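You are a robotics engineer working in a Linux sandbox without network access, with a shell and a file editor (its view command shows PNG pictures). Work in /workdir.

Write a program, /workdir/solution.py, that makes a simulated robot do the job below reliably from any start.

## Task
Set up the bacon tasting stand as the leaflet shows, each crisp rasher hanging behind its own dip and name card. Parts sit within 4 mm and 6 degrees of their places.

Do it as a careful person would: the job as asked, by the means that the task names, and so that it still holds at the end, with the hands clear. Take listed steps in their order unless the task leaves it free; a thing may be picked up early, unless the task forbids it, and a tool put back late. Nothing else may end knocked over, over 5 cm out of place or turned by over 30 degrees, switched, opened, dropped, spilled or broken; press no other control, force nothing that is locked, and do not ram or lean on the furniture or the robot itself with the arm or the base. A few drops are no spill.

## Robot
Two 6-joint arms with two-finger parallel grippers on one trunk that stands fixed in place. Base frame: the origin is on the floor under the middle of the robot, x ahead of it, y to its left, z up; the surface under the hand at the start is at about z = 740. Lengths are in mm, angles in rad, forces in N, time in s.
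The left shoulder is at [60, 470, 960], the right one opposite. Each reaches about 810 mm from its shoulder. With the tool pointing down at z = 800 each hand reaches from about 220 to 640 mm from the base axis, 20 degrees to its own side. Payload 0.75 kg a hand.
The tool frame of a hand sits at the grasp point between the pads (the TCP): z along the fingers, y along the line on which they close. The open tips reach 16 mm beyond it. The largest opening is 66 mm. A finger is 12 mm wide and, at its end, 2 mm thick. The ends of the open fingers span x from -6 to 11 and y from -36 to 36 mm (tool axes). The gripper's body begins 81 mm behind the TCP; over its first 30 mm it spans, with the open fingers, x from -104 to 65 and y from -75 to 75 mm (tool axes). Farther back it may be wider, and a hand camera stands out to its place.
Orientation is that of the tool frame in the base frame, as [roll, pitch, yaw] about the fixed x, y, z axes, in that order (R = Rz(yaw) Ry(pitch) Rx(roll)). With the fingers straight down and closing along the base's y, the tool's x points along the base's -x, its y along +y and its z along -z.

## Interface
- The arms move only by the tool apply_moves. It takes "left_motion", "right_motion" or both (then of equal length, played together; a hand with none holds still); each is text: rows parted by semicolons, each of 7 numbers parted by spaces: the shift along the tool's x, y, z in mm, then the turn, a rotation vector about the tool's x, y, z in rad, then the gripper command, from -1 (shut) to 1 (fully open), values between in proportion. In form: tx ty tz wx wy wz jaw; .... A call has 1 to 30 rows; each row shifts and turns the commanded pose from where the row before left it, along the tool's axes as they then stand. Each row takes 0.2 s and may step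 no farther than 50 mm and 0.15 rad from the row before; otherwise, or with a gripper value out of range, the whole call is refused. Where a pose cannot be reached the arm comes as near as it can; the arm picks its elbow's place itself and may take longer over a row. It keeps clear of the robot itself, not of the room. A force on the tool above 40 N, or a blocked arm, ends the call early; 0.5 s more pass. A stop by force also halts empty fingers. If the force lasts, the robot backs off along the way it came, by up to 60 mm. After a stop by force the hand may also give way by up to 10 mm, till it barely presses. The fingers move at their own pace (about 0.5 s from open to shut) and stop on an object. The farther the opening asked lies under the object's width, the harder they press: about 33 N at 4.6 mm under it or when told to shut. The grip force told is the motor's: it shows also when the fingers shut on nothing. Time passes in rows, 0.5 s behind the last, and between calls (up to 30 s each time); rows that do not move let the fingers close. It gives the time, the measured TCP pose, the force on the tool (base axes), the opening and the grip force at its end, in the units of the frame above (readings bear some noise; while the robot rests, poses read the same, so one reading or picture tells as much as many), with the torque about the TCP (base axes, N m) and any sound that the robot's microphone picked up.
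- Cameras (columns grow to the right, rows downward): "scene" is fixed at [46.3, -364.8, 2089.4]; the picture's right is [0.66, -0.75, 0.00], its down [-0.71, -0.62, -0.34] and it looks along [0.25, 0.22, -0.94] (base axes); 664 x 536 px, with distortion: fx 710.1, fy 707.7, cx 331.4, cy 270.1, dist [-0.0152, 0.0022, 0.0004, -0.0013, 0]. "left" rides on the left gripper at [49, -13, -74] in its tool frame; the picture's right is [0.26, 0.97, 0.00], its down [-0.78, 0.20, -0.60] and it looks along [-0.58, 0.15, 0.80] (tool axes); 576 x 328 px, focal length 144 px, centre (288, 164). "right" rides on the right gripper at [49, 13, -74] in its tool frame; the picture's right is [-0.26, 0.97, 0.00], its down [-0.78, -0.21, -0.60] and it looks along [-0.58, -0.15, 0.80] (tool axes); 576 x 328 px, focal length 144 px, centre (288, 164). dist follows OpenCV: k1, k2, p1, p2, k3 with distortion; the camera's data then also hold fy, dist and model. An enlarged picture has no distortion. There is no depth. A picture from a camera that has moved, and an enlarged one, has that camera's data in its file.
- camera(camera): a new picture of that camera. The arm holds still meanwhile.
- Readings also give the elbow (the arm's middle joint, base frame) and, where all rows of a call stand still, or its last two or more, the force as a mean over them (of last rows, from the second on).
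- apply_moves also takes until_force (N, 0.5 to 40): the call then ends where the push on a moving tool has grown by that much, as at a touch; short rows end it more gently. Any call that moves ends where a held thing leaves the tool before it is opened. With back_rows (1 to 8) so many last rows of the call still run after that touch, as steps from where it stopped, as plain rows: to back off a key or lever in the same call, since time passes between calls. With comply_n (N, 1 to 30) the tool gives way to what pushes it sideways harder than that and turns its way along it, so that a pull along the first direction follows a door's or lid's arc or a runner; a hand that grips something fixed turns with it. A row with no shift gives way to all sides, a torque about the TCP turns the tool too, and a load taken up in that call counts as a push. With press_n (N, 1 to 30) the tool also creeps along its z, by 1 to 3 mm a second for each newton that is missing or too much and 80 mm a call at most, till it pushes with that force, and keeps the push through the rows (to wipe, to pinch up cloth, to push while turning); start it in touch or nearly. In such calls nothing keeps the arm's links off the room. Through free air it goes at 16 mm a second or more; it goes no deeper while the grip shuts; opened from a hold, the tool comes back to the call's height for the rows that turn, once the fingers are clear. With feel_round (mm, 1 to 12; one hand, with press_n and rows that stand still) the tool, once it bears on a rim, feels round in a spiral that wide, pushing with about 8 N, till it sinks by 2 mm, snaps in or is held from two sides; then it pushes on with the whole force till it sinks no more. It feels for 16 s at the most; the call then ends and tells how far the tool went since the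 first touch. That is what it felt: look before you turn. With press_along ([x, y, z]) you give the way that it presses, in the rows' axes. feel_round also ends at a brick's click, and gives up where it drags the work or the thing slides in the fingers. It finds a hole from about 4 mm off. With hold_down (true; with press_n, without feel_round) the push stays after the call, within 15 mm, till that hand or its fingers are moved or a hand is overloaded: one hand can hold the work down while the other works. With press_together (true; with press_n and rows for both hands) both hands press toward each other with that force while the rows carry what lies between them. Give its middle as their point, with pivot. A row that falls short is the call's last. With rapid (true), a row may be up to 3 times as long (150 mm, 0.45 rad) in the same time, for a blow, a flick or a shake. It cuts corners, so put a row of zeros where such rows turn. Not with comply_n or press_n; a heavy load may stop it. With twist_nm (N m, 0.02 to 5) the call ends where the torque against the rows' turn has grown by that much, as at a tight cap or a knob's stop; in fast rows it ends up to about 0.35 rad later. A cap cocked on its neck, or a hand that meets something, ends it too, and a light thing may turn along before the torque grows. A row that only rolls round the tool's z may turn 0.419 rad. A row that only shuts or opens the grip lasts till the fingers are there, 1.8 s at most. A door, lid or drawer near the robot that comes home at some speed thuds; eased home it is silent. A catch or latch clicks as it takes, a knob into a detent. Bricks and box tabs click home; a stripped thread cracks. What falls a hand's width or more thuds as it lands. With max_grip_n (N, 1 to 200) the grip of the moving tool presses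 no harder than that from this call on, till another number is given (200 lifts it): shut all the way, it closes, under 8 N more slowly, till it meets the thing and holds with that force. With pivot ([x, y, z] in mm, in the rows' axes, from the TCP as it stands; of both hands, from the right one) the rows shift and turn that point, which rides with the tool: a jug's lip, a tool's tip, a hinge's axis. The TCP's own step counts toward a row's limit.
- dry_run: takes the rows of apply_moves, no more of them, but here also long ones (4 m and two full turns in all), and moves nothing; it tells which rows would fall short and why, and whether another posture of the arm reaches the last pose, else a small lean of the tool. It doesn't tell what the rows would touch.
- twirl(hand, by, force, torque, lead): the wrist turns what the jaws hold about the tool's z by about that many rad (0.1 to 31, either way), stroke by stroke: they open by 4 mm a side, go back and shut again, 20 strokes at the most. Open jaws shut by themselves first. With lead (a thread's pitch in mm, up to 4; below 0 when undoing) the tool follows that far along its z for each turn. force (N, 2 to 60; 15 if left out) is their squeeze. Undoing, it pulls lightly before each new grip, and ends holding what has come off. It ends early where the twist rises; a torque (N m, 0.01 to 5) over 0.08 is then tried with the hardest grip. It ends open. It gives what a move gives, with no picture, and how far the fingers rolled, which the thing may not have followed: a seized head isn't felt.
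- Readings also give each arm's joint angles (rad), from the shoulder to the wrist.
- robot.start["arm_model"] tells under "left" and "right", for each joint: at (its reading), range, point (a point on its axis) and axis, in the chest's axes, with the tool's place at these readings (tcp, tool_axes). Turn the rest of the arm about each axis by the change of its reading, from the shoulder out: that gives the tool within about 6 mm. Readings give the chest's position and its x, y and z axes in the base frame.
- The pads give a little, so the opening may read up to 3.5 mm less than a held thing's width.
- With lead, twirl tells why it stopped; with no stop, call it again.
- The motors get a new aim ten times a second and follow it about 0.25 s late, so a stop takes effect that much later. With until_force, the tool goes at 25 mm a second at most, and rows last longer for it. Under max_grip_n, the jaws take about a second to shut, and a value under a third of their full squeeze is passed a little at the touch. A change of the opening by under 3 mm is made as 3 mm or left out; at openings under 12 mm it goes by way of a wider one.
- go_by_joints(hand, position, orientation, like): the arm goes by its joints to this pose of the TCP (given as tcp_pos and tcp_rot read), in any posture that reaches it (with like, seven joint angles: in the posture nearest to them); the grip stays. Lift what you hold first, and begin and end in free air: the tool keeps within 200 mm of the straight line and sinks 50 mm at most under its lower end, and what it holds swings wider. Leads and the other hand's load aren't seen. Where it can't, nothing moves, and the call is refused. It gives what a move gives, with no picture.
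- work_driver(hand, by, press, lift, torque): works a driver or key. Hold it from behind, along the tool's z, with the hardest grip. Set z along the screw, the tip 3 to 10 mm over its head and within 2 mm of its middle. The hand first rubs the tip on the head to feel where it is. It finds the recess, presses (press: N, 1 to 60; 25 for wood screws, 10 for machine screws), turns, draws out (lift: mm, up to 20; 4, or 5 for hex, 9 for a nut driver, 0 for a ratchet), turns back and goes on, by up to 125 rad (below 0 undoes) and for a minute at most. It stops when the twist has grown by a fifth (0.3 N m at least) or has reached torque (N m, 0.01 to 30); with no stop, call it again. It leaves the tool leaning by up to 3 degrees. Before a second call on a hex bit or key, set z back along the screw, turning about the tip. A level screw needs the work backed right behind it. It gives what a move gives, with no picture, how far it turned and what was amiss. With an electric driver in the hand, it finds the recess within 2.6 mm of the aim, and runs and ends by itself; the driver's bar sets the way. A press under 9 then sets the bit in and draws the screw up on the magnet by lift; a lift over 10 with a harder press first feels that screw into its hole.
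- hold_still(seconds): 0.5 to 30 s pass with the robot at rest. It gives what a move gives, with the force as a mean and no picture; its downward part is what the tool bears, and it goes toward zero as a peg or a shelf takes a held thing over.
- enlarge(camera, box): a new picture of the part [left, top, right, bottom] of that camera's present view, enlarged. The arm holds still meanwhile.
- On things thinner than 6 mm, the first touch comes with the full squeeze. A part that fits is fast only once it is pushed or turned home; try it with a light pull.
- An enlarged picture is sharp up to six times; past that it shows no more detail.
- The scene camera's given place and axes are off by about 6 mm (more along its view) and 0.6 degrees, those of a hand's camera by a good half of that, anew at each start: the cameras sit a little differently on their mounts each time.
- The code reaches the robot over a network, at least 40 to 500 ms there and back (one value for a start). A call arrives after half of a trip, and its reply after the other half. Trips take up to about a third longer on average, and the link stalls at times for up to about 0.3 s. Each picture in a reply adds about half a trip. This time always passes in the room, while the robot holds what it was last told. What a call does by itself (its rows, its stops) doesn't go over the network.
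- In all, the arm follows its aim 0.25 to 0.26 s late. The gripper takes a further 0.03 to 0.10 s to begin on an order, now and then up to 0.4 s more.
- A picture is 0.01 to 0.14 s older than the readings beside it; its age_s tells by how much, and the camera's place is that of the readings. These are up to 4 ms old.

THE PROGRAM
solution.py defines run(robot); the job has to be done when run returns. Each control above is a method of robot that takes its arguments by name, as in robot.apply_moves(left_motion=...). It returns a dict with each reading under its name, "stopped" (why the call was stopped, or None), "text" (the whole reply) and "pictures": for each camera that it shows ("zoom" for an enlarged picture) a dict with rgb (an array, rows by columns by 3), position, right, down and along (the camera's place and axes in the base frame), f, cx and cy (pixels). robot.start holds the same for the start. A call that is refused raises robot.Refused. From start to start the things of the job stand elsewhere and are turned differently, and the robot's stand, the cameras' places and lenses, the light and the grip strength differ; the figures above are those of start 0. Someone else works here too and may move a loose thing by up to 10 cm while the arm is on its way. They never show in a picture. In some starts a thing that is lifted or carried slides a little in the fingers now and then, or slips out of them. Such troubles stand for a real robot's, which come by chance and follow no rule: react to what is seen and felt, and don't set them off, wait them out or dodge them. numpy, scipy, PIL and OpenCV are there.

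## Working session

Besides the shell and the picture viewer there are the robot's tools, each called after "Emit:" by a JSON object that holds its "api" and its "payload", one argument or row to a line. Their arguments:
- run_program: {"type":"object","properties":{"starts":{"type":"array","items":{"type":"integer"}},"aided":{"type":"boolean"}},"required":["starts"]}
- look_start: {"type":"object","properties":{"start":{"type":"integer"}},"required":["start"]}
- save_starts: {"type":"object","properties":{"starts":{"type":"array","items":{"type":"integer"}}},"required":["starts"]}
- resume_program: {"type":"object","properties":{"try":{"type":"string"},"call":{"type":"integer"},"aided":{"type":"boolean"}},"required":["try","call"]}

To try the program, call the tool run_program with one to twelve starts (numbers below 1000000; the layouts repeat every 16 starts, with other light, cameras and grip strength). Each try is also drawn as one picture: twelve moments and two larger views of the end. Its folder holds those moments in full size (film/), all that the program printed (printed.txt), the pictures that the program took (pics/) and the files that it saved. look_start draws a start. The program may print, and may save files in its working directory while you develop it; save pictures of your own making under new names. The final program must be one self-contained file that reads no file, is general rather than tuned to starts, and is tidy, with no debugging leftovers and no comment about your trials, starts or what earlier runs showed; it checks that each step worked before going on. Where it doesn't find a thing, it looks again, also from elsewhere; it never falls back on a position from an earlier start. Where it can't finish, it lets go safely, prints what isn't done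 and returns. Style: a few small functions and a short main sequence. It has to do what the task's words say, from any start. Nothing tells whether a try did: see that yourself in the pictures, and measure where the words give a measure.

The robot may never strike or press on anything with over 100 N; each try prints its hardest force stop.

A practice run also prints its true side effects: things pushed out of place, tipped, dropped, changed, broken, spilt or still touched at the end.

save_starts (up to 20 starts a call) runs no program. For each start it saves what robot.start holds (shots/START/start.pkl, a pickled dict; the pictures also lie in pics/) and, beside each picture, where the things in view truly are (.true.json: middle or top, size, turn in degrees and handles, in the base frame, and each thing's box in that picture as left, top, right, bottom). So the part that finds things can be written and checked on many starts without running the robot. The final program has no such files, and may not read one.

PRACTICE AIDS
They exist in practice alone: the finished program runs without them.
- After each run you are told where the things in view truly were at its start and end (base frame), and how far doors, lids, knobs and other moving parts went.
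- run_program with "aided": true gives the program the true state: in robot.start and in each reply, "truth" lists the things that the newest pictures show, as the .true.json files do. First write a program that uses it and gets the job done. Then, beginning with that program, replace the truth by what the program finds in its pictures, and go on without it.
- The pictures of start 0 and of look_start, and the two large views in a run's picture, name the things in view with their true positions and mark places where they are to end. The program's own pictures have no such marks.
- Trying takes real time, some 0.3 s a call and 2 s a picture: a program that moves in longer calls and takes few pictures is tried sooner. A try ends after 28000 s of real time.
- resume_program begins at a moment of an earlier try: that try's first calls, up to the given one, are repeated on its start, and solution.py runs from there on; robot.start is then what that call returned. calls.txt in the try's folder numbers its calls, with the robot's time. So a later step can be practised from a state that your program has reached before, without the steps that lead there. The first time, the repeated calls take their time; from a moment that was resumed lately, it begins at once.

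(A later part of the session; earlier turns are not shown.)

```bash
cd /workdir; cat src/g_plan.py src/h_work.py
```

```text
# ---------------------------------------------------------------- planning

@dataclass
class Stance:
    """How an arm stands to a seat when it takes a part from it or puts one in."""
    arm: Arm
    support: Thing               # None for the table
    seat: np.ndarray             # on the support
    posture: np.ndarray          # the part's turn and lean in the seat
    grasp: np.ndarray            # the tool's pose on the part
    way: np.ndarray              # the direction in which the part comes out
    corner: float                # the x of the corner that goes in first, or 0
    cost: float = 0

    @property
    def place(self):
        return self.support.T @ self.seat if self.support else self.seat

    @property
    def tool(self):
        return self.place @ self.posture @ self.grasp

    def above(self, height):
        """The tool's pose at this height on the way out."""
        return at(*self.way * height / self.way[2]) @ self.tool

    def entry(self, depth):
        """The tool's poses that lead the part in, from over the mouth. Corner first, it slides up to its end stop and is then laid level."""
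        if not self.corner:
            return [self.above(depth + 4), self.above(max(depth - 9, 0))]
        pivot, side = self.place @ self.posture @ at(self.corner), np.sign(self.corner)
        return [pivot @ pose(ry(side * pitch * DEG), (side * slide, 0, height)) @ inv(pivot) @ self.tool
                for slide, height, pitch in ((-4.5, depth + 4, 9), (-4.5, 1.5, 9), (3.5, 1.5, 9), (2.5, 1, 0))]


def hover(stance, part, extra=0):
    """The pose above the grasp at which the open fingers are clear of the part."""
    return raised(stance.arm, stance.tool, stance.place[2, 3] + part.kind.top + 20 + extra - TIP[2] * stance.tool[2, 2])


def clearance(stance, part, obstacles, neighbours):
    """The least room for the open hand on its way to the seat, and for the part on its way out."""
    T, bodies = stance.tool, stance.arm.bodies
    way_in = [T] + line(T, hover(stance, part), 40)
    room = min(Bodies(bodies(U, 66 if U is way_in[-1] else part.kind.opening)).gap(obstacles) for U in way_in)
    way_out = [stance.above(part.kind.lift / 2), stance.above(part.kind.lift), stance.entry(part.kind.depth)[1]]
    for U in way_out if room > 0 else ():
        room = min(room, Bodies(bodies(U, part.kind.width)).gap(obstacles), Bodies(part.bodies(U @ inv(stance.grasp))).gap(neighbours))
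    return room


def stances(arm, kind, support, seat, grasp, putting):
    """All stances within the arm's reach for one grasp, the easiest first."""
    (x, z, tilt), found = grasp, []
    G, pivot = at(x, 0, z) @ pose(ry(-tilt * DEG) @ DOWN) @ at(*-TIP), at(0, 0, min(z, 0) if putting else z)
    corners = {kind.corner * putting, -kind.corner * putting}
    for yaw, lean, slope, corner in grid(np.arange(0, 360, kind.period or 15) * DEG, kind.leans[putting], kind.slopes, corners):
        stance = Stance(arm, support, seat, at(yaw=yaw) @ pivot @ twist([lean * DEG, 0, 0, 0, 0, 0]) @ inv(pivot), G, None, corner)
        stance.way = (stance.place @ stance.posture)[:3, :3] @ [slope, 0, 1]
        T = stance.tool
        strain = max(map(arm.strain, [T, stance.above(kind.lift)] + stance.entry(kind.depth)[:2 * bool(corner)]))
        if strain < 0:
            stance.cost = abs(tilt - kind.grasps[0][2]) / 30 + abs(lean) / 3 - 3 * slope + abs(arm.polar(T)[3]) / 2 + 8 * max(strain + .25, 0)
            found.append(stance)
    return sorted(found, key=lambda stance: stance.cost)


class Planner:
    """Finds the legs, each a (take, put) of stances, that bring a part to a seat."""

    def __init__(self, world, part):
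        self.world, self.part, self.obstacles, self.known = world, part, world.obstacles(part), {}

    def stance(self, arm, seat, grasp, putting):
        key = arm, seat[0], seat[1].tobytes(), grasp, putting
            best, neighbours = None, None
            for stance in stances(arm, self.part.kind, *seat, grasp, putting):
                if best and stance.cost > best.cost:
                    break
                neighbours = neighbours or self.world.neighbours(self.part, seat[0])
                room = clearance(stance, self.part, self.obstacles, neighbours)
                stance.cost += max(6 - room, 0) / 4
                if room > 1.2 and not (best and best.cost < stance.cost):
                    best = stance
            self.known[key] = best

    def leg(self, source, target):
        """The cheapest (cost, take, put) from one seat to another."""
        legs = [(np.inf, None, None)]
        for arm, grasp in itertools.product(self.world.arms, self.part.kind.grasps):
            take = self.stance(arm, source, grasp, False)
            put = take and self.stance(arm, target, grasp, True)
            if put:
                legs.append((2 + take.cost + put.cost, take, put))
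        return min(legs, key=lambda leg: leg[0])

    def stations(self):
        """Seats where the part may rest while the other hand comes, the most central first."""
        world, kind = self.world, self.part.kind
        spare = {CUP: [(None, at(x, y, TABLE)) for x, y in grid(np.arange(260, 560, 30), spread(150, 30))]
                 + [(world.stand, at(x, 50, BOARD)) for x in spread(120, 30)],
                 RAIL: [(None, at(x, y, TABLE, np.pi / 2)) for x, y in grid(np.arange(220, 400, 30), spread(100, 50))],
                 RASHER: [(world.stand, at(x, SOCKET_Y, HANGING_Z)) for x in spread(130, 20)]}.get(kind, [])
        found = []
        for support, seat in spare + world.free_seats(kind):
            T = support.T @ seat if support else seat
            if T[0, 3] > world.front() + 20 and Bodies(self.part.bodies(T)).gap(world.neighbours(self.part, support)) > 10:
                found.append((max(norm(T[:2, 3] - arm.shoulder[:2]) for arm in world.arms), support, seat))
        return [(support, seat) for _, support, seat in sorted(found, key=lambda station: station[0])[:12]]

    def first_leg(self):
        part = self.part
        source, target = (part.support, part.seat), (self.world.stand, part.goal)
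        best = self.leg(source, target)
        for station in self.stations() if best[0] > 7 else []:
            onward = self.leg(station, target)[0]
            if onward < best[0]:
                cost, take, put = self.leg(source, station)
                best = min(best, (cost + onward, take, put), key=lambda leg: leg[0])
        if best[1] is None:
            raise Trouble('no hand can bring %s to its place' % part)
        return best[1:]


# ---------------------------------------------------------------- looking closely

def close_views(world, arm, part, *poses):
    """The hand camera's whole view, and an enlarged one of the part's lower end at these poses."""
    corners = part.kind.corners[part.kind.corners[:, 2] < 50]
    points = np.vstack([carry(T, corners) + shift for T in poses for shift in np.vstack([np.eye(3), -np.eye(3)]) * 12])
    return [world.look(arm), world.look(arm, points)]


def refit(world, views, thing, near):
    """Renews a thing's pose, best at the point near; it counts as in its seat unless it plainly is not. Tells whether it was seen."""
    home = thing.home
    about = pose(home[:3, :3], near)
    found = fit(views, thing, home, thing.slack, 3, home if thing.support else about)
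    if found.share < 0.8 and thing is not world.stand:
        if not thing.support:
            other = fit(views, thing, nearby(views[0], thing.kind, home, 12), RESTING, 3, about)
        elif thing.kind.strays:
            other = best_of(fit(views, thing, home @ stray, thing.slack, 3) for stray in thing.kind.strays)
        else:
            other = best_of(fit(views, thing, home @ at(z=z), (3, 3, 2, 3, 3, 2), 5) for z in (0, 4))
        if other.share > (found.share if thing.slack is RESTING else max(found.share + 0.1, 0.7)):
            found, thing.seat = other, thing.seat if thing.support else levelled(other.T)
    seen = found.share > thing.kind.proof
    world.shift(thing, found.T if seen else home)
    return seen


def confirm(world, views, thing, near):
    """Refits a thing and what bears it; what is not there is lost."""
    if thing.support:
        confirm(world, views, thing.support, near)
    if not refit(world, views, thing, near):
        thing.lost = True
        raise Trouble('%s is not where it was' % thing)


def inspect(world, arm, part, thing):
    """Confirms a thing in close views of a part."""
    confirm(world, close_views(world, arm, part, part.T), thing, part.T[:3, 3])


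def check_hold(arm, views):
    """Finds how the part lies in the fingers: as it was taken, unless it has plainly slid."""
    part, about = arm.load, arm.tool @ at(*TIP)
    extent, tips = norm(carry(inv(about) @ part.T, part.kind.corners), axis=1).max(), (inv(part.T) @ about)[2, 3]

    def slid(drop, play):
        return fit(views, part, part.T @ at(z=-drop), (.6, play / extent / DEG, .5, play, .5, play), 2 + play, about)
    by_the_pin = part.kind is POST and arm.gap < 9
    found = slid(by_the_pin * (SHOULDER + 2 - tips), 1.1)
    if found.share < 0.8 and not by_the_pin:
        other = best_of(slid(drop, 4.5) for drop in np.arange(0, max(part.kind.top - tips, 1), 7))
        found = other if other.share > max(found.share + 0.12, 0.75) else found
    part.T, arm.held = found.T, inv(arm.tool) @ found.T


def seems_there(views, part):
    """Renews a part's pose from afar; a rasher may hang anywhere near its seat on the rail."""
    found = best_of(fit(views, part, part.home @ at(x), part.slack, 2) for x in spread(9 * (part.kind is RASHER), 3))
    seen = found.share > {POST: 0.16, RAIL: 0.4, RASHER: 0.4}.get(part.kind, 0.62)
    part.T = found.T if seen else part.home
    return seen


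def review(world, parts, within):
    """Looks the parts over with the scene camera; gives those that seem not to be in their places.
    The rail is held by its pins, so a small shift of it is the camera's error at that height."""
    stand_back(world)
    views = [world.zoom(carry(world.stand.home, half * [1, 1, 5])) for half in STAND_HALVES]
    world.rest(world.stand, None, fit(views, world.stand, world.stand.home, (.02, .02, .5, 2, 2, .2), 4).T)
    unseen = [part for part in parts if part.known and any(in_view(view, part) for view in views) and not seems_there(views, part)]
    error = world.offset(world.rail)[:3, 3]
    for part in parts if norm(error) < 2.5 else []:
        part.T = at(*-world.stand.T[:3, :3] @ error * (part.kind in ALOFT)) @ part.T
    return [part for part in parts if part in unseen or not world.is_placed(part, within)]


# ---------------------------------------------------------------- taking and putting

def lookout(world, stance, part):
    """A pose over the seat for a good look; the hand is tilted back till it also sees enough of the support."""
    arm, support = stance.arm, stance.support
    arm.opening = 66
    for pitch in (0, 12, 24, 36):
        T = arm.within_reach(hover(stance, part, part.kind.lookout) @ pose(ry(pitch * DEG)))
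        if not support or len(View(arm.lens, T @ arm.mount, fingers(T, 66), world.bodies()).edges(support, support.T)) > 40:
            break
    return beside(world, arm, T, part.kind.asides[0])


def grasp(part, stance):
    """Closes the fingers on a part where it was last seen, which sets it upright; gives the stance for that pose."""
    arm, kind, expected = stance.arm, part.kind, stance.place
    arm.origin = stance
    stance = replace(stance, support=None, seat=levelled(part.T, part.T[2, 3]))
    if norm((stance.place - expected)[:3, 3]) > 15 or arm.strain(stance.tool) > 0.05:
        raise Trouble('%s has moved' % part)
    arm.opening = kind.opening
    arm.move(hover(stance, part))
    arm.move(stance.tool)
    arm.settle(stance.tool, 1.5)
    offset = untwist(inv(stance.tool) @ arm.tool) * [0, 1, 0, 1, 0, 1]
    arm.grip(0, kind.force)
    if not 0.4 * kind.width < arm.gap < kind.width + 4:
        raise Trouble('the fingers did not close on %s' % part)
    arm.load, arm.held, part.support = part, inv(stance.grasp @ twist(offset)), None
    return stance


def release(world, stance):
    arm, part = stance.arm, stance.arm.load
    arm.move(arm.tool, learn=False)
    arm.load = None
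    world.rest(part, stance.support, stance.seat)
    arm.grip(part.kind.opening)
    arm.move(hover(stance, part))


def take(part, stance):
    stance.arm.move(grasp(part, stance).above(part.kind.lift), 6)


def insert(world, stance, nudge):
    """Aims the held part at its seat, a nudge beside it, and leads it in; tells whether it went in."""
    arm, part = stance.arm, stance.arm.load
    views = close_views(world, arm, part, part.T, stance.place)
    if part.kind is not RAIL:
        check_hold(arm, views)
    if stance.support:
        confirm(world, views, stance.support, stance.place[:3, 3])
    stance.grasp, aside = inv(arm.held), at(*nudge * arm.tool[:2, 0] / norm(arm.tool[:2, 0]))
    top, mouth, *inside = [aside @ T for T in [stance.above(part.kind.lift)] + stance.entry(part.kind.depth)]
    arm.follow(path([arm.tool, raised(arm, arm.tool, top[2, 3]), top, mouth], 7))
    arm.settle(mouth, 0.9, arm.held[:3, 3])
    arm.follow(path([arm.tool] + inside, 2.5), learn=False)
    if arm.miss(inside[-1], arm.held[:3, 3])[2] > 5.7:
        return False
    if part.kind.depth:
        arm.move(aside @ stance.above(-2.5), 4, learn=False)
    _, across, height = arm.miss(stance.tool, arm.held[:3, 3]) @ stance.place[:3, :3]
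    return height < 5.7 and (abs(across) < 2.8 or not stance.corner)


def put(world, part, stance):
    arm, kind = stance.arm, part.kind
    stance.grasp = inv(arm.held)
    for nudge in (0, 1.5, -1.5, 0, 3, -3):
        travel(world, arm, beside(world, arm, stance.above(kind.lift), kind.asides[1], stance.support if kind is POST else None))
        if insert(world, stance, nudge):
            return release(world, stance)
        arm.move(stance.above(kind.lift), 6)
    raise Trouble('%s does not go into its seat' % part)


def adjust(world, part, stance):
    """Sets a part straight without taking it from its seat."""
    arm = stance.arm
    grasp(part, stance)
    if part.kind in ALOFT:
        stance.grasp = inv(arm.held)
        arm.move(stance.above(1.5), 4)
        arm.settle(stance.above(1.5), 0.7, arm.held[:3, 3])
    release(world, stance)


def bring(world, part):
    """Brings a part to its place, by way of a resting place where one hand cannot."""
    for _ in range(4):
        if not part.known:
            raise Trouble('%s is not in sight' % part)
        source, target = Planner(world, part).first_leg()
        askew = world.is_seated(part) and not world.is_placed(part, 2)
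        travel(world, source.arm, lookout(world, source, part))
        inspect(world, source.arm, part, world.stand if askew else part)
        if world.is_placed(part) and not askew:
            return
        if world.is_seated(part):
            adjust(world, part, source)
            target = source
        else:
            take(part, source)
            put(world, part, target)
        target.arm.move(lookout(world, target, part))
        inspect(world, target.arm, part, part)
        if world.is_placed(part):
            return
    if not world.is_seated(part):
        raise Trouble('%s does not stay in its place' % part)


def let_go(world):
    """Frees the hands; what one holds goes back where it came from, or is set down there as well as may be."""
    for arm in world.arms:
        part = arm.load
        if part:
            try:
                if not all(thing.known for thing in world.fixtures):
                    look_round(world, world.fixtures)
                put(world, part, arm.origin)
            except Trouble as trouble:
                print(trouble)
        if arm.load:
            travel(world, arm, arm.origin.above(part.kind.lift))
            arm.move(arm.origin.above(part.kind.depth / 2), 4, learn=False)
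            release(world, arm.origin)
            part.lost = True
        if arm.opening == 0:
            arm.grip(min(arm.gap + 20, 66))


# ---------------------------------------------------------------- the job

def place_all(world, parts):
    """Sees to each part in turn; one that gives trouble waits till the others are done."""
    queue = list(parts)
    for _ in range(len(parts) + 6):
        part = queue.pop(0)
        try:
            bring(world, part)
        except Trouble as trouble:
            print(trouble)
            queue.append(part)
            let_go(world)
            look_round(world, world.things)
            if not any(part.known for part in queue):
                break
        if not queue:
            return
    raise Trouble('gave up on ' + ', '.join(map(str, queue)))


def do_step(world, step):
    """Places a step's parts, the farthest first, and then sets right whatever of the work so far seems amiss."""
    place_all(world, sorted(step, key=lambda part: -norm(world.offset(part)[:2, 3])))
    for within in (2.4, 2.8, 3.2):
        amiss = review(world, world.parts[:world.parts.index(step[-1]) + 1], within)
        if not amiss:
            return
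        place_all(world, amiss)
    stand_back(world)


def run(robot):
    world = World(robot)
    try:
        survey(world, clear_view(world), world.things)
        if not world.stand.known:
            raise Trouble('the stand is not in sight')
        calibrate(world)
        look_round(world, world.things)
        for step in world.steps:
            do_step(world, step)
    except Trouble as trouble:
        print(trouble)
    undone = [str(part) for part in world.parts if not world.is_placed(part, 4)]
    print('not done: ' + ', '.join(undone) if undone else 'the stand is set up')
```

```bash
cd /workdir; cat src/d_arm.py src/f_travel.py
```

```text
# ---------------------------------------------------------------- the arms

DOWN, TIP = np.diag([-1.0, 1.0, -1.0]), np.array([2.0, 0, 16])
LOWER = np.array([-2.9, -1.6, 0.5, -2.2, 0.27, -2.85])
UPPER = np.array([2.9, 1.17, 2.85, 2.2, 2.1, 2.85])
SAG = np.array([[0, -17, 0, 0, 0, 0], [0, -6.5, -9, 0, 0, 0], [0, -1.5, -2.5, 0, -5.5, 0]]) * 1e-3
PLAY = np.array([3, 6, 6, 2, 4.5, 3]) * 1e-3
FINGER = Solid([(TIP[0] + s * half, y, z) for half, ys, z in ((5.3, (0, 2.5), 16), (24, (4, 33), -50)) for s in (-1, 1) for y in ys])
KNUCKLE = box((-26, 4, -85), (30, 42, -46))
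HAND_BODY = [box((-44, -78, -132), (32, 78, -79)), box((-107, -31, -138), (0, 31, -78)),
             box((0, -30, -112), (67, 30, -64)), box((-48, -48, -250), (48, 48, -130))]
FOREARM_BODY = box((-45, -45, -FOREARM), (45, 45, 0))
GRIPPER = Thing(Kind('gripper', finger_edges, []))


def matrix_of(picture):
    axes = np.stack([picture['right'], picture['down'], picture['along']], 1)
    return pose(Rotation.from_matrix(axes).as_matrix(), picture['position'])


def sag(q):
    """How far each joint's command must lead it to bear the upper arm, the forearm and the hand."""
    return np.sin(q[1] + np.array([0.2, q[2], q[2] + q[4]])) @ SAG


def line(A, B, step=20.0):
    """The poses on the straight way from A to B."""
    shift, spin = B[:3, 3] - A[:3, 3], rotvec(A[:3, :3].T @ B[:3, :3])
    n = int(max(norm(shift) / step, norm(spin) / 0.12)) + 1
    return [pose(A[:3, :3] @ turn(spin * t), A[:3, 3] + shift * t) for t in np.arange(1, n + 1) / n]


def path(poses, step):
    return [T for A, B in zip(poses, poses[1:]) for T in line(A, B, step)]


def fingers(T, gap):
    mirrors = [T @ np.diag([1, s, 1, 1]) @ at(0, gap / 2) for s in (-1, 1)]
    return [(GRIPPER, U, solid) for U in mirrors for solid in (FINGER, KNUCKLE)]


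def enlarge(robot, camera, view, points):
    """A picture of that part of a camera's whole view which holds the points."""
    size = np.array(view.rgb.shape[1::-1])
    pixels = np.clip(view.pixels(points), 0, size)
    span = size * np.clip(np.max((np.ptp(pixels, axis=0) + 12) / size), 1 / 6, 1)
    corner = np.clip((pixels.min(0) + pixels.max(0) - span) / 2, 0, size - span)
    return robot.enlarge(camera=camera, box=[int(v) for v in (*corner, *corner + span)])['pictures']['zoom']


class Arm:
    """One arm. It corrects for the errors of its footing and its joints' zeros, for the drift of its command,
    and for how far each joint trails that: by a sag, plus a play whose sign is that of the joint's last motion."""

    def __init__(self, robot, side):
        self.robot, self.side, self.sign = robot, side, 1 if side == 'left' else -1
        self.shoulder = np.array([60.0, 470 * self.sign, 960])
        self.footing, self.zeros, self.play = at(*self.shoulder), np.zeros(6), PLAY
        self.opening, self.load, self.held, self.origin = 66.0, None, None, None
        self.read(robot.start)
        self.command, self.lens = self.q + 0.9 * sag(self.q), robot.start['pictures'][side]
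        self.mount = self.given_mount = inv(self.tool) @ matrix_of(self.lens)
        self.parked = self.unpolar([self.sign * np.pi / 2, 300, 120, 0, 0, 0])

    def read(self, reply):
        """Takes in a reply. The coarse joint readings are refined by the finer pose reading."""
        told = pose(Rotation.from_euler('xyz', reply[self.side + '_tcp_rot']).as_matrix(), reply[self.side + '_tcp_pos'] - self.shoulder)
        coarse = np.delete(reply[self.side + '_joint angles'], 2) * np.where([1, 0, 0, 1, 0, 1], -self.sign, 1)
        self.gap = reply[self.side + '_finger_gap']
        self.note(least_squares(lambda q: np.r_[(q - coarse) / 6e-4, untwist(inv(told) @ forward(q)) / np.repeat([1e-3, .08], 3)],
                                coarse, max_nfev=3).x)

    def note(self, q):
        self.q = q
        if self.load:
            self.load.T = self.tool @ self.held

    @property
    def tool(self):
        return self.footing @ forward(self.q + self.zeros)

    def angles_at(self, T):
        """What the joints read when the tool is truly at this pose."""
        return inverse(inv(self.footing) @ T) - self.zeros

    def strain(self, T):
        """How far (rad) the joints lie beyond their comfortable range at this pose; below 0 within it."""
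        q = self.angles_at(T)
        return max((LOWER - q).max(), (q - UPPER).max())

    def within_reach(self, T):
        """The pose, drawn towards the shoulder as far as need be."""
        wrist = T[:3, 3] - HAND * T[:3, 2] - self.shoulder
        excess = max(0, 1 - np.sqrt(max(585 ** 2 - wrist[2] ** 2, 0)) / norm(wrist[:2]))
        return at(*-excess * wrist[:2]) @ T

    def bodies(self, T, gap):
        q = self.angles_at(T)
        forearm = pose(rz(q[0]) @ ry(q[1] + q[2]), T[:3, 3] - HAND * T[:3, 2])
        return fingers(T, gap) + [(GRIPPER, T, solid) for solid in HAND_BODY] + [(GRIPPER, forearm, FOREARM_BODY)]

    def rows_to(self, q):
        """The rows that take the command to these joint angles."""
        poses = [forward(self.command)] + line(forward(self.command), forward(q), 45)
        self.command = q
        return [' '.join('%.6f' % v for v in (*np.roll(untwist(inv(A) @ B), 3), self.opening / 33 - 1)) for A, B in zip(poses, poses[1:])]

    def send(self, rows, **options):
        for i in range(0, len(rows), 30):
            reply = self.robot.apply_moves(**{self.side + '_motion': ';'.join(rows[i:i + 30])}, **options)
            self.read(reply)
            if reply['stopped']:
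                self.command = self.q
                if self.load and 'left the tool' in reply['stopped']:
                    self.load.lost, self.load = True, None
                raise Trouble('the %s arm was stopped: %s' % (self.side, reply['stopped']))

    def follow(self, poses, learn=True):
        """Moves through the poses and then slackens, so that friction holds the joints still."""
        rows, last, way = [], self.q, np.zeros(6)
        for q in map(self.angles_at, poses):
            moving = abs(q - last) > 1e-3
            way, last = np.where(moving, np.sign(q - last), way), np.where(moving, q, last)
            slack, lead = q + sag(q), way * (self.play + np.eye(6)[1] * 0.4 * abs(sag(q)))
            rows += self.rows_to(slack + lead)
        for share in np.linspace(1, 0, 4):
            rows += self.rows_to(slack + share * lead)
        self.aim, self.way = slack + lead, way
        self.send(rows)
        short = np.clip(q - self.q, -0.012, 0.012) * abs(way) * learn
        self.command, self.play = self.command - 0.35 * short, self.play + 0.05 * way * short

    def move(self, T, step=12.0, learn=True):
        self.follow(line(self.tool, T, step), learn)

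    def miss(self, T, point=TIP):
        """How far a point that rides with the tool lies from where pose T would put it."""
        return carry(self.tool, point) - carry(T, point)

    def settle(self, T, within, point=TIP):
        for _ in range(4):
            if norm(self.miss(T, point) * [1, 1, .6]) < within:
                return
            self.move(T, 4)

    def grip(self, opening, force=200):
        self.opening = opening
        self.send(self.rows_to(self.command) * 4, max_grip_n=force)

    def polar(self, T):
        """A pose as swing, radius and height about the shoulder, heading from the swing, and lean."""
        x, y, z = T[:3, 3] - self.shoulder
        swing, upright = np.arctan2(y, x), T[:3, :3] @ DOWN
        heading = np.arctan2(upright[1, 0] - upright[0, 1], upright[0, 0] + upright[1, 1])
        return np.r_[swing, np.hypot(x, y), z, wrap(heading - swing), rotvec(rz(-heading) @ upright)[:2]]

    def unpolar(self, p):
        return pose(rz(p[0] + p[3]) @ turn([*p[4:], 0]) @ DOWN, self.shoulder + rz(p[0]) @ [p[1], 0, p[2]])

    def arc(self, A, B, step, bulge):
        """The poses on the way round the shoulder from A to B, eased at both ends and bowed outwards by the bulge."""
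        a, b = self.polar(A), self.polar(B)
        t = np.linspace(0, 1, int((np.max(abs(b - a) * [max(a[1], b[1]), 1, 1, 280, 280, 280]) + abs(bulge)) / step) + 3)
        return [self.within_reach(self.unpolar(a + (b - a) * s + bulge * np.sin(np.pi * s) * np.eye(6)[1]))
                for s in t - np.sin(2 * np.pi * t) / 16]

    def snap(self, points=None):
        """A picture from the hand's camera, enlarged about the points; it also renews the joint readings."""
        if points is None:
            picture = self.robot.camera(camera=self.side)['pictures'][self.side]
        else:
            picture = enlarge(self.robot, self.side, View(self.lens, self.tool @ self.mount), points)
        self.note(inverse(at(*-self.shoulder) @ matrix_of(picture) @ inv(self.given_mount)))
        return picture


# ---------------------------------------------------------------- getting about

CRUISE = TABLE + 240


def raised(arm, T, z):
    return arm.within_reach(at(0, 0, z - T[2, 3]) @ T) if z > T[2, 3] else T


def room(arm, T, obstacles):
    """The gap between the obstacles and the arm, with what it holds, at tool pose T."""
    return Bodies(arm.bodies(T, max(arm.opening, arm.gap)) + (arm.load.bodies(T @ arm.held) if arm.load else [])).gap(obstacles)


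def beside(world, arm, T, shifts, towards=None):
    """The pose moved sideways by the first of these shifts that is in reach and clear, or by the one towards a thing."""
    poses = [arm.within_reach(T @ at(0, -arm.sign * shift)) for shift in shifts]
    poses.sort(key=lambda U: norm((U - towards.T)[:2, 3]) if towards else 0)
    return next((U for U in poses if arm.strain(U) < 0.05 and room(arm, U, world.obstacles(arm.load)) > 6), T)


def climb(arm, arc, obstacles, step):
    """The poses of an arc, lifted no more than it takes to pass the obstacles; an empty hand keeps above all parts."""
    ends = [(T, room(arm, T, obstacles)) for T in (arc[0], arc[-1])]

    @functools.cache
    def tight(i, z):
        T = raised(arm, arc[i], z)
        margin = min(22, *(0.7 * gap + norm((T - end)[:3, 3]) / 3 for end, gap in ends))
        return arm.strain(T) > 0.12 or room(arm, T, obstacles) < margin
    places, heights = np.arange(len(arc)), np.array([max(T[2, 3], 0 if arm.load else CRUISE) for T in arc])
    while heights.max() < 1160:
        lifts = 12 * np.array(list(map(tight, places, heights)))
        if not lifts.any():
            return [raised(arm, T, z) for T, z in zip(arc, heights)]
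        heights = np.max(heights + lifts - 2 * step * abs(places[:, None] - places), 1)
    return None


def route(world, arm, goal):
    """A safe way to a pose. A load is carried gently, over the table, and round tall things rather than over them."""
    step, bulges = (16, (0, 60, -60, 120, -120)) if arm.load else (28, [0])
    obstacles, start = world.obstacles(arm.load), arm.tool
    ways = [way for bulge in bulges if (way := climb(arm, arm.arc(start, goal, step, bulge), obstacles, step))]
    if not ways:
        raise Trouble('the %s arm has no free way' % arm.side)
    low, edge = min(start[2, 3], goal[2, 3]) - 30, world.front() + 10
    way = min(ways, key=lambda way: sum((T[2, 3] - low + 100 * (T[0, 3] < edge)) ** 2 for T in way))
    return line(start, way[0], step) + path(way, 1.5 * step) + line(way[-1], goal, step)


def park(world, arm):
    if norm((arm.tool - arm.parked)[:3, 3]) > 60:
        arm.follow(route(world, arm, arm.parked))


def travel(world, arm, goal):
    for other in world.arms:
        if other is not arm:
            park(world, other)
    arm.follow(route(world, arm, goal))


def stand_back(world):
    for arm in world.arms:
        park(world, arm)


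def clear_view(world):
    stand_back(world)
    return world.overview()


def look_round(world, things):
    """Surveys with the scene camera, and with the hands' cameras while something is missing."""
    survey(world, clear_view(world), things)
    for swing, arm in itertools.product((0.1, 0.5, 0.9), world.arms):
        if not all(thing.known for thing in things):
            travel(world, arm, arm.unpolar([-arm.sign * swing, 330, 70, 0, 0, -0.3]))
            survey(world, world.look(arm), [thing for thing in things if not thing.known])


# ---------------------------------------------------------------- calibration

LOOSE = (5, 5, 5, 30, 30, 30)
STAND_HALVES = [grid((0, x), (-95, 95), (0, 36)) for x in (-200, 200)]


def viewpoints(world, arm, count=8):
    """Poses from which the hand's camera sees the stand well, as unlike one another as can be; the highest first."""
    swing, obstacles, good = arm.polar(world.stand.T)[0], world.obstacles(), []
    view, rim = View(arm.lens, arm.mount, fingers(np.eye(4), 66)), carry(world.stand.T, STAND_FACE[:, :3])
    for p in np.random.default_rng(0).uniform([swing - .5, 260, -100, -1.4, -.5, -.7], [swing + .5, 680, 40, 1.4, .5, .3], (1500, 6)):
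        T = arm.unpolar(p)
        if arm.strain(T) < -0.1:
            good.append((view.shows(carry(inv(T), rim)).mean() / norm((T @ arm.mount - world.stand.T)[:3, 3]) ** 1.5, T, arm.angles_at(T)))
    good = [found for found in sorted(good, key=lambda found: -found[0])[:len(good) // 3] if Bodies(arm.bodies(found[1], 66)).gap(obstacles) > 40]
    picks = sorted(good, key=lambda found: -found[1][2, 3])[:1]
    while 0 < len(picks) < count:
        picks.append(max(good, key=lambda found: min(norm(found[2] - pick[2]) for pick in picks)))
    return [T for _, T, _ in picks]


def lock_on(view, stand):
    """The stand's pose in a view from a camera that may be aimed some degrees amiss."""
    found = fit([view], stand, stand.T, LOOSE, 8)
    if found.share < 0.8:
        poses = [view.T @ pose(turn(aim)) @ inv(view.T) @ stand.T for aim in grid(*[spread(6, 3) * DEG] * 3)]
        likely = search(view, STAND, poses, grid(spread(32, 4), spread(32, 4), [0]), 3)[:6]
        found = best_of([found] + [fit([view], stand, T, LOOSE, 10) for T in likely])
    return found.T


def sighting(views, thing, T, predict):
    """The weighted misfit of predict(x), a thing's pose from the camera, to what the views show; none if they show little."""
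    hand = thing is GRIPPER
    found = fit(views, thing, T, (1, 1, 1, 5, 5, 5) if hand else LOOSE, 1.5 if hand else 4)
    doubt = inv(found.certainty + 1e-6 * np.eye(6)) + np.diag(np.repeat([.5 * DEG, .2] if hand else [.1 * DEG, .4], 3)) ** 2
    back, weight = inv(found.T) @ views[0].T, inv(np.linalg.cholesky(doubt))
    return [lambda x: weight @ untwist(back @ predict(x))] * int(found.share > (0.8 if hand else 0.6))


class Calibration:
    """Fits the stand's pose and the errors of the cameras and arms to looks at the stand and the fingers."""
    DOUBT = np.r_[.02, 15, 15, [.01] * 3, 6, 6, 10, np.tile(np.repeat([.03, .03, .006, 4, .007, 2.5], 3), 2)]

    def __init__(self, world, scene):
        self.world, self.scene, self.rough, self.x = world, scene, levelled(world.stand.T), 0 * self.DOUBT
        self.misfits = sighting([scene], world.stand, world.stand.T, lambda x: inv(scene.T @ twist(x[3:9])) @ self.stand(x))

    def stand(self, x):
        return self.rough @ at(x[1], x[2], 0, x[0])

    def build(self, arm, x):
        """An arm's joint zeros, camera mount and footing."""
        zeros, mount, footing = x[9:].reshape(2, 3, 6)[self.world.arms.index(arm)]
        return zeros, arm.given_mount @ twist(mount), at(*arm.shoulder) @ twist(footing)

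    def see_fingers(self, arm):
        view = self.world.look(arm, carry(arm.tool, grid((-20, 20), (-55, 55), (-20, 20))))
        T = search(view, GRIPPER.kind, [arm.tool], grid(*[spread(12, 1.3)] * 3), 1)[0]
        return self.take_in(sighting([view], GRIPPER, T, lambda x: inv(self.build(arm, x)[1])))

    def see_stand(self, arm):
        T = lock_on(self.world.look(arm), self.world.stand)
        views, q = [self.world.look(arm, carry(T, half)) for half in STAND_HALVES], arm.q

        def predict(x):
            zeros, mount, footing = self.build(arm, x)
            return inv(footing @ forward(q + zeros) @ mount) @ self.stand(x)
        return self.take_in(sighting(views, self.world.stand, T, predict))

    def take_in(self, misfits, loss='soft_l1', rounds=4):
        self.misfits += misfits
        self.x = least_squares(lambda x: np.concatenate([x / self.DOUBT] + [misfit(x) for misfit in self.misfits]), self.x,
                               x_scale=self.DOUBT, loss=loss, f_scale=2, max_nfev=rounds).x
        self.world.rest(self.world.stand, None, self.stand(self.x))
        self.world.scene_pose = self.scene.T @ twist(self.x[3:9])
        for arm in self.world.arms:
            arm.zeros, arm.mount, arm.footing = self.build(arm, self.x)
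        return len(misfits)


def calibrate(world):
    calibration = Calibration(world, clear_view(world))
    for arm in world.arms:
        fingers_seen, stands_seen = calibration.see_fingers(arm), 0
        for T in viewpoints(world, arm):
            travel(world, arm, T)
            fingers_seen += fingers_seen < 2 and calibration.see_fingers(arm)
            stands_seen += calibration.see_stand(arm)
        if stands_seen < 4:
            raise Trouble('the %s camera does not find the stand' % arm.side)
    calibration.take_in([], 'cauchy', 20)
    for thing in world.things[1:]:
        if not thing.support:
            thing.seat = levelled(world.scene_pose @ inv(calibration.scene.T) @ thing.T)
            world.shift(thing, thing.seat)
```

```bash
cd /workdir/dev; cat u1.py u2.py t_spot.py lib.py trailer.py fin.sh seg.sh ed.py; ls /workdir; ls /workdir/tries 2>/dev/null | tail -30
```

```text
from lib import *
import sys
run,n=sys.argv[1],int(sys.argv[2])
(v,),things,truth=saved(run,n)
for t in things:
    if t.kind in(CARD,RASHER):print(t,t.known,t.support,t.T[:3,3])
holder=[t for t in things if t.kind is HOLDER][0];stand=things[0]
cards=[t for t in things if t.kind is CARD]
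v.bodies=Bodies(TRUNK+[b for t in things if t.known and t.kind is not CARD for b in t.bodies()])
ims=[]
for sup,seat in [(holder,at(0,y,12)) for y in HOLDER_SLOTS]+[(stand,at(x,SLOT_Y,BOARD)) for x in COLUMNS.values()]:
    f=fit([v],Thing(CARD),sup.T@seat,ASTRAY,3);r=[]
    for c in cards:
        g=fit([v],c,sup.T@seat,ASTRAY,3);r.append('%s %.2f/%.2f'%(c.label,g.share,norm(v.tint(c,g.T)-CARD.palette[c.label])))
    print(sup,'%.2f'%f.share,v.tint(Thing(CARD),f.T),r);ims.append(crop(v,Thing(CARD),f.T,(300,300)))
sheet(ims,4)
from t_plan import *
def restored(run,n):
    w=World(Rob(0));views,things,truth=saved(run,n)
    for t,u in zip(w.things,things):t.T,t.lost,t.support=u.T,u.lost,u.support and w.things[things.index(u.support)]
    for t in w.things:t.seat=inv(t.support.T)@t.T if t.support else t.T
    import re
    l=[l for l in open(f'../runs/{run}/dev.txt') if 'CALIBRATED' in l]
    if l:
        A=[np.array(x.split(','),float) for x in re.findall(r'array\(\[(.*?)\]\)',l[0])]
        for arm,(z,_,_,f) in zip(w.arms,(A[:4],A[4:])):arm.zeros=z*DEG;arm.footing=at(*arm.shoulder)@twist(f*np.repeat([DEG,1],3))
    return w,views,truth
if __name__=='__main__':
    w,views,truth=restored('032_start25',37);p=w.steps[1][0];print(p.T[:3,3],p.support);P=Planner(w,p);arm=w.arms[0]
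    for g in CARD.grasps:
        print(g,[[(round(lean_of(s.posture)/DEG),round(arm.strain(s.tool),2),round(clearance(s,p,P.obstacles,w.neighbours(p,seat[0])),1)) for s in stances(arm,CARD,*seat,g,put)][:4] for seat,put in(((p.support,p.seat),False),((w.stand,p.goal),True))])
        x,z,tilt=g
        for lean in(8,12,16):
            G=at(x,0,z)@pose(ry(-tilt*DEG)@DOWN)@at(*-TIP);pv=at(0,0,z)
            print('   lean',lean,min((round(norm((T[:3,3]-HAND*T[:3,2]-arm.shoulder))),round(arm.strain(T),2)) for T in [p.home@at(yaw=y)@pv@twist([s*lean*DEG,0,0,0,0,0])@inv(pv)@G for y in(0,np.pi) for s in(1,-1)]),end='')
        print()
    print(Rob(0).start['arm_model']['left'])
    show(views,[t for t in w.things if t.known],k=1)
from t_plan import *
import sys
NAME={CUP:dict(maple='mustard cup',pepper='barbecue sauce cup',chilli='ketchup cup',herb='herb dip cup'),CARD:{f:f+' name card' for f in COLUMNS},RASHER:{f:'crisp %s rasher'%f for f in COLUMNS},STAND:{'':'walnut tasting stand'},RAIL:{'':'bacon rail'}}
files=sorted(glob.glob('/workdir/runs/02[2-5]_*/v001_survey.pkl'))
for f in files[int(sys.argv[1])::2]:
    run=f.split('/')[-2];views,things,truth=saved(run,1);v=views[0];w=World(Rob(0));v.bodies=Bodies(w.bodies());t0=time.time();survey(w,v,w.things);msg=''
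    for t,u in zip(w.things,things):
        if not t.known:msg+=' MISSING %s'%t;continue
        if t.kind in NAME:
            c=[x for x in truth if x['name']==NAME[t.kind][t.label]]
            if c and norm(t.T[:2,3]-c[0]['centre'][:2])>28:msg+=' WRONG %s %.0f'%(t,norm(t.T[:2,3]-c[0]['centre'][:2]))
        if norm((t.T-u.T)[:3,3])>3:msg+=' differs %s %.0f'%(t,norm((t.T-u.T)[:3,3]))
    print(run,'%.0fs'%(time.time()-t0),msg,flush=True)
# the program's parts, for offline work
import glob,time
from util import *
exec(''.join(open(f).read() for f in sorted(glob.glob('/workdir/src/[a-z]_*.py'))))
def overlay(view,thing,T,im=None,reach=2):
    im=gam(np.clip(view.rgb,0,255)) if im is None else im
    E=view.edges(thing,T)
    if len(E):
        u,_=view.normals(E,T);m,n,f=view.match(E,T,reach)
        for a,b,c in zip(u,m,f):cv2.circle(im,tuple((a*16).astype(int)),14,(0,255,0) if c and norm(a-b)<1.2 else (255,0,255),-1,cv2.LINE_AA,4)
    return im
def crop(view,thing,T,size=(400,300),reach=2,label=''):
    E=np.vstack(thing.kind.edges(carry(inv(T),view.T[:3,3])));u=view.pixels(carry(T,E[:,:3]));u=np.clip(u,0,view.rgb.shape[1::-1])
    c=(u.min(0)+u.max(0))/2;s=min(np.array(size)/(np.ptp(u,axis=0)*1.2+20));A=np.array([[s,0,size[0]/2-s*c[0]],[0,s,size[1]/2-s*c[1]]])
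    im=cv2.warpAffine(gam(np.clip(view.rgb,0,255)),A,size,flags=cv2.INTER_CUBIC);E=view.edges(thing,T)
    if len(E):
        u,_=view.normals(E,T);m,n,f=view.match(E,T,reach)
        for a,b,k in zip(u,m,f):cv2.circle(im,tuple(((a*s+A[:,2])*16).astype(int)),16,(0,255,0) if k and norm(a-b)<1.2 else (255,0,255),-1,cv2.LINE_AA,4)
    cv2.putText(im,label,(4,16),0,.5,(255,255,0),1,cv2.LINE_AA);return im
KINDS={k.name:k for k in (STAND,LEAFLET,RACK,HOLDER,BLOCK,CUP,CARD,POST,RAIL,RASHER)}
def saved(run,n):
    f=glob.glob(f'/workdir/runs/{run}/v{n:03d}_*.pkl')[0];d=pickle.load(open(f,'rb'));things=[]
    for name,label,T,known,sup in d['things']:
        t=Thing(KINDS[name],label);t.T,t.lost=T,not known;things.append(t)
    for t,x in zip(things,d['things']):t.support=None if x[4] is None else things[x[4]]
    B=TRUNK+[b for t in things if t.known for b in t.bodies()]
    views=[View(dict(v,rgb=cv2.imdecode(v['rgb'],1)),v['T'],fingers(*v['hands']) if v['hands'] else [],B) for v in d['views']]
    return views,things,d['truth']
def show(views,things,name='a',k=1.5):
    ims=[]
    for v in views:
        im=cv2.resize(gam(np.clip(v.rgb,0,255)),None,fx=k,fy=k,interpolation=cv2.INTER_CUBIC)
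        for thing in things:
            E=v.edges(thing,thing.T)
            if len(E):
                u,_=v.normals(E,thing.T);m,n,f=v.match(E,thing.T,2)
                for a,b,c in zip(u,m,f):cv2.circle(im,tuple((((a+.5)*k-.5)*16).astype(int)),16,(0,255,0) if c and norm(a-b)<1.2 else (255,0,255),-1,cv2.LINE_AA,4)
        ims.append(im)
    if name:sheet(ims,2,name)
    return ims


# ======== development trailer
import pickle, time, builtins, traceback, os
np.set_printoptions(precision=1, suppress=True, linewidth=200)
DEV = dict(t=0, truth={}, n=0, calls=0, log=open('dev.txt', 'w'), cpu=time.process_time(), world=None)
TRUE_NAMES = {CUP: dict(maple='mustard cup', pepper='barbecue sauce cup', chilli='ketchup cup', herb='herb dip cup'),
              CARD: {f: f + ' name card' for f in COLUMNS}, RASHER: {f: 'crisp %s rasher' % f for f in COLUMNS},
              STAND: {'': 'walnut tasting stand'}, RAIL: {'': 'bacon rail'}}
def say(*a):
    builtins.print('%6.1f #%d' % (DEV['t'], DEV['calls']), *a, file=DEV['log'], flush=True)
def print(*a):
    say('PRINT', *a); builtins.print('%.0f' % DEV['t'], *a)
def truth_of(thing):
    c = [t for t in DEV['truth'].get('all', []) if t['name'] == TRUE_NAMES.get(thing.kind, {}).get(thing.label) or (thing.kind is POST and 'post' in t['name'])]
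    if not c: return ''
    mid = carry(thing.T, (thing.kind.corners[1:].min(0) + thing.kind.corners[1:].max(0)) / 2)
    t = min(c, key=lambda t: norm(mid - t['centre']))
    return 'est-true %s yaw %.1f tilt %s' % (mid - t['centre'], (yaw_of(thing.T) / DEG - t['yaw'] + 90) % 180 - 90 if thing.kind.period else 0, t.get('tilt'))
class Spy:
    def __init__(s, robot): s.r = robot; s.start = robot.start; s.Refused = robot.Refused
    def __getattr__(s, name):
        def call(**k):
            r = getattr(s.r, name)(**k); DEV['calls'] += 1
            DEV['t'] = r.get('time_s', DEV['t'])
            if r.get('truth'): DEV['truth']['all'] = r['truth']
            odd = [l for l in r['text'].split('\n') if l.split(':')[0].split('_')[0] not in ('time', 'left', 'right', 'chest position', 'chest axes')] if name == 'apply_moves' else []
            odd = [l[:200] for l in odd if any(w in l.lower() for w in ('sound', 'short', 'stop', 'thud', 'click', 'crack', 'slip', 'left the'))]
            odd = [l for l in odd if not l.startswith('stops so far')]
            if odd or r.get('stopped'): say('REPLY', r.get('stopped'), odd)
            return r
        return call
def dev_picture(views, things, tag):
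    ims = []
    for v in views:
        im = (255 * (np.clip(v.rgb, 0, 255) / 255) ** .65).astype(np.uint8); k = 1.5 if im.shape[1] < 700 else 1
        im = cv2.resize(im, None, fx=k, fy=k, interpolation=cv2.INTER_CUBIC)
        for thing in things:
            E = v.edges(thing, thing.T)
            if len(E):
                u, _ = v.normals(E, thing.T); m, n, f = v.match(E, thing.T, 2)
                for a, b, c in zip(u, m, f): cv2.circle(im, tuple((((a + .5) * k - .5) * 16).astype(int)), 16, (0, 255, 0) if c and norm(a - b) < 1.2 else (255, 0, 255), -1, cv2.LINE_AA, 4)
        ims.append(im)
    DEV['n'] += 1; name = 'v%03d_%s' % (DEV['n'], tag.replace('the ', '').replace(' ', '_'))
    cv2.imwrite(name + '.jpg', np.hstack(ims)[:, :, ::-1], [1, 85])
    w = DEV['world']
    pickle.dump(dict(views=[dict(rgb=cv2.imencode('.png', v.raw)[1], f=v.f, cx=v.centre[0] + .5, cy=v.centre[1] + .5, T=v.T, hands=getattr(v, 'handpose', None)) for v in views],
                     things=[(t.kind.name, t.label, t.T, t.known, w.things.index(t.support) if t.support else None) for t in w.things], truth=DEV['truth'].get('all')), open(name + '.pkl', 'wb'))
    return name
_init = View.__init__
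def _view_init(s, picture, *a, **k): _init(s, picture, *a, **k); s.raw = picture['rgb']
View.__init__ = _view_init
_look = World.look
def _wlook(s, arm, *a):
    v = _look(s, arm, *a); v.handpose = (arm.tool, arm.gap); DEV['views'] = (DEV.get('views', []) + [v])[-2:]; return v
World.look = _wlook
_fit = fit
def fit(views, thing, T, doubt, reach, about=None):
    r = _fit(views, thing, T, doubt, reach, about); share, U = r.share, r.T
    if DEV.get('verbose') and DEV.get('lastfit') != (thing, tuple(doubt), DEV['calls']):
        DEV['lastfit'] = (thing, tuple(doubt), DEV['calls'])
        ref = T if about is None else about; d = inv(ref) @ U @ inv(T) @ ref
        say('     fit %s %.2f' % (thing, share), d[:3, 3], rotvec(d[:3, :3]) / DEG)
    return r
def traced(name, before=None, after=None, verbose=False):
    f = globals()[name]
    def g(*a, **k):
        if before: before(*a)
        old = DEV.get('verbose'); DEV['verbose'] = verbose or old; r = None
        try:
            r = f(*a, **k); return r
        finally:
            DEV['verbose'] = old
            if after:
                try: after(r, *a)
                except Exception: say(traceback.format_exc())
    globals()[name] = g
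def off(w, part):
    d = inv(w.stand.T @ part.goal) @ part.T; return 'off %s lean %.1f' % (d[:3, 3], lean_of(d) / DEG)
def desc(s): return '%s corner %.0f tilt %.0f lean %.0f slope %.1f cost %.1f at %s on %s' % (s.arm.side, s.corner, np.arccos(-s.grasp[2, 2]) / DEG, lean_of(s.posture) / DEG, norm(s.way[:2]) / s.way[2], s.cost, s.place[:3, 3], s.support)
traced('inspect', None, lambda r, w, arm, p, t: say('  inspect', p, dev_picture(DEV['views'], [p] + [p.support] * bool(p.support), 'inspect ' + str(p)), truth_of(p), off(w, p)), True)
def _hold_before(arm, views): DEV['held'] = arm.load
traced('check_hold', _hold_before, lambda r, arm, views: say('  hold gap %.1f' % arm.gap, truth_of(DEV['held'])), True)
def _confirm_after(r, w, views, thing, near):
    load = [a.load for a in w.arms if a.load]
    if load and thing.kind is not load[0].kind: say('  aim', truth_of(thing), dev_picture(views, load + [thing], 'aim ' + str(load[0])))
traced('confirm', None, _confirm_after, True)
traced('insert', None, lambda r, w, s, nudge: say('  insert', r, nudge, s.arm.load and (s.arm.miss(s.tool, s.arm.held[:3, 3]), 'gap', s.arm.gap)))
def true_off(w, part):
    all = DEV['truth'].get('all', []); st = [t for t in all if 'stand' in t['name']]
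    c = [t for t in all if t['name'] == TRUE_NAMES.get(part.kind, {}).get(part.label) or (part.kind is POST and 'post' in t['name'])]
    if not c or not st: return ''
    mid = (part.kind.corners[1:].min(0) + part.kind.corners[1:].max(0)) / 2; t = min(c, key=lambda t: norm(carry(part.T, mid) - t['centre']))
    R = w.stand.T[:3, :3]; posts = [np.array(t['centre']) for t in all if 'post' in t['name']]
    if len(posts) == 2 and abs(norm(posts[0] - posts[1]) - 336) < 4:
        d = posts[0] - posts[1]; d = d * np.sign(d @ R[:, 0]); R = rz(np.arctan2(d[1], d[0]))
    return 'true %s/%s' % (R.T @ (np.array(t['centre']) - st[0]['centre']) + [0, 0, 18] - carry(part.goal, mid), t['tilt'])
_zoom = World.zoom
def _wzoom(s, points):
    v = _zoom(s, points); DEV['views'] = (DEV.get('views', []) + [v])[-2:]; return v
World.zoom = _wzoom
def _review_after(r, w, parts, within):
    say('REVIEW', dev_picture(DEV['views'], parts + [w.stand], 'review'), 'amiss', [str(p) for p in r or []], 'stand', untwist(inv(w.stand.home) @ w.stand.T)[3:],
        *['\n      %s %s %s' % (p, off(w, p), true_off(w, p)) for p in parts if p.kind in ALOFT or p.kind is parts[-1].kind or p in (r or [])])
traced('review', None, _review_after, True)
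traced('adjust', lambda w, p, s: (say('ADJUST', p, off(w, p)), builtins.print('%.0f adjust' % DEV['t'], p)))
traced('take', lambda p, s: say('TAKE', p, desc(s), 'cpu %.0f' % time.process_time()))
traced('put', lambda w, p, s: say('PUT', p, desc(s)))
traced('survey', None, lambda r, w, v, things: say('SURVEY', dev_picture([v], [t for t in things if t.known], 'survey'), 'lost', [str(t) for t in things if not t.known], *['\n      %s %s' % (t, truth_of(t)) for t in things if t.known and t.kind in (STAND, RAIL, CUP)]))
traced('calibrate', None, lambda r, w: say('CALIBRATED', *[(a.zeros / DEG, rotvec((inv(a.given_mount) @ a.mount)[:3, :3]) / DEG, (inv(a.given_mount) @ a.mount)[:3, 3], untwist(inv(at(*a.shoulder)) @ a.footing) / np.repeat([DEG, 1], 3)) for a in w.arms], truth_of(w.stand)))
_sighting = sighting
DEV['sight'] = []
def sighting(views, thing, T, predict):
    f = _fit(views, thing, T, *(((1, 1, 1, 5, 5, 5), 1.5) if thing is GRIPPER else (LOOSE, 4))); old = thing.T; thing.T = f.T; d = inv(old) @ f.T
    say('  cal %s %.2f' % (thing, f.share), d[:3, 3], rotvec(d[:3, :3]) / DEG, 'cam', views[0].T[:3, 3], 'f', [round(v.f) for v in views], dev_picture(views, [thing], 'cal') if DEV.get('calpics') else ''); thing.T = old
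    DEV['sight'].append((thing.kind.name, f.share, inv(views[0].T) @ f.T, f.certainty, [(a.q, a.given_mount) for a in DEV['world'].arms], views[0].T))
    return _sighting(views, thing, T, predict)
DEV['servo'] = []
_follow = Arm.follow
def _afollow(s, poses, learn=True):
    rec = dict(side=s.side, t=DEV['t'], start=s.q.copy(), want=s.angles_at(poses[-1]), play=s.play, load=str(s.load), learn=learn, n=len(poses), before=s.command)
    _follow(s, poses, learn); rec.update(q=s.q.copy(), cmd=s.command, aim=s.aim, way=s.way); DEV['servo'].append(rec)
Arm.follow = _afollow
_move = Arm.move
def _amove(s, T, *a, **k):
    try: _move(s, T, *a, **k)
    finally: say('       move z %.0f miss' % T[2, 3], s.miss(T, s.held[:3, 3] if s.load else TIP), rotvec(s.tool[:3, :3] @ T[:3, :3].T) / DEG, 'strain %.2f' % s.strain(T))
Arm.move = _amove
_winit = World.__init__
def _world_init(s, robot): _winit(s, robot); DEV['world'] = s
World.__init__ = _world_init
_run = run
def run(robot):
    try: _run(Spy(robot))
    except Exception as e: print(repr(e) if 'enough' in repr(e) else traceback.format_exc()[-700:])
    pickle.dump(dict(servo=DEV['servo'], sight=DEV['sight'], truth=DEV['truth'].get('all')), open('log.pkl', 'wb'))
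    say('END cpu %.0f' % time.process_time())
#!/bin/bash
# fin.sh run...: the last review, and all odd events
for r in "$@"; do echo "== $r"; f=/workdir/runs/$r/dev.txt
grep -E "PRINT|ADJUST|insert False|END|amiss \['" $f | sed 's/the //g; s/  */ /g' | cut -c1-150
tac $f | awk '/^      the .* off /{a[n++]=$0;next} /REVIEW/{for(i=n-1;i>=0;i--)print a[i];exit} {n=0}' | sed 's/the //g; s/  */ /g; s/\[ /[/g'
done
#!/bin/bash
# seg.sh run from to [pattern to drop]
awk -v a=$2 -v b=$3 '$1+0>=a && $1+0<=b' /workdir/runs/$1/dev.txt | grep -Ev "${4:-zzzz}" | sed 's/the //g; s/est-true/e-t/; s/  */ /g; s/\[ /[/g' | cut -c1-190
def sub(f,a,b):
    f='/workdir/src/'+f if '/' not in f else f
    s=open(f).read(); assert s.count(a)==1,(f,a,s.count(a)); open(f,'w').write(s.replace(a,b))
def swap(f,a,b,new):
    f='/workdir/src/'+f
    s=open(f).read(); i=s.index(a); j=s.index(b,i) if b else len(s); open(f,'w').write(s[:i]+new+s[j:])
__pycache__
build.sh
dev
pics
runs
shots
solution.py
src
start0
tmp
```

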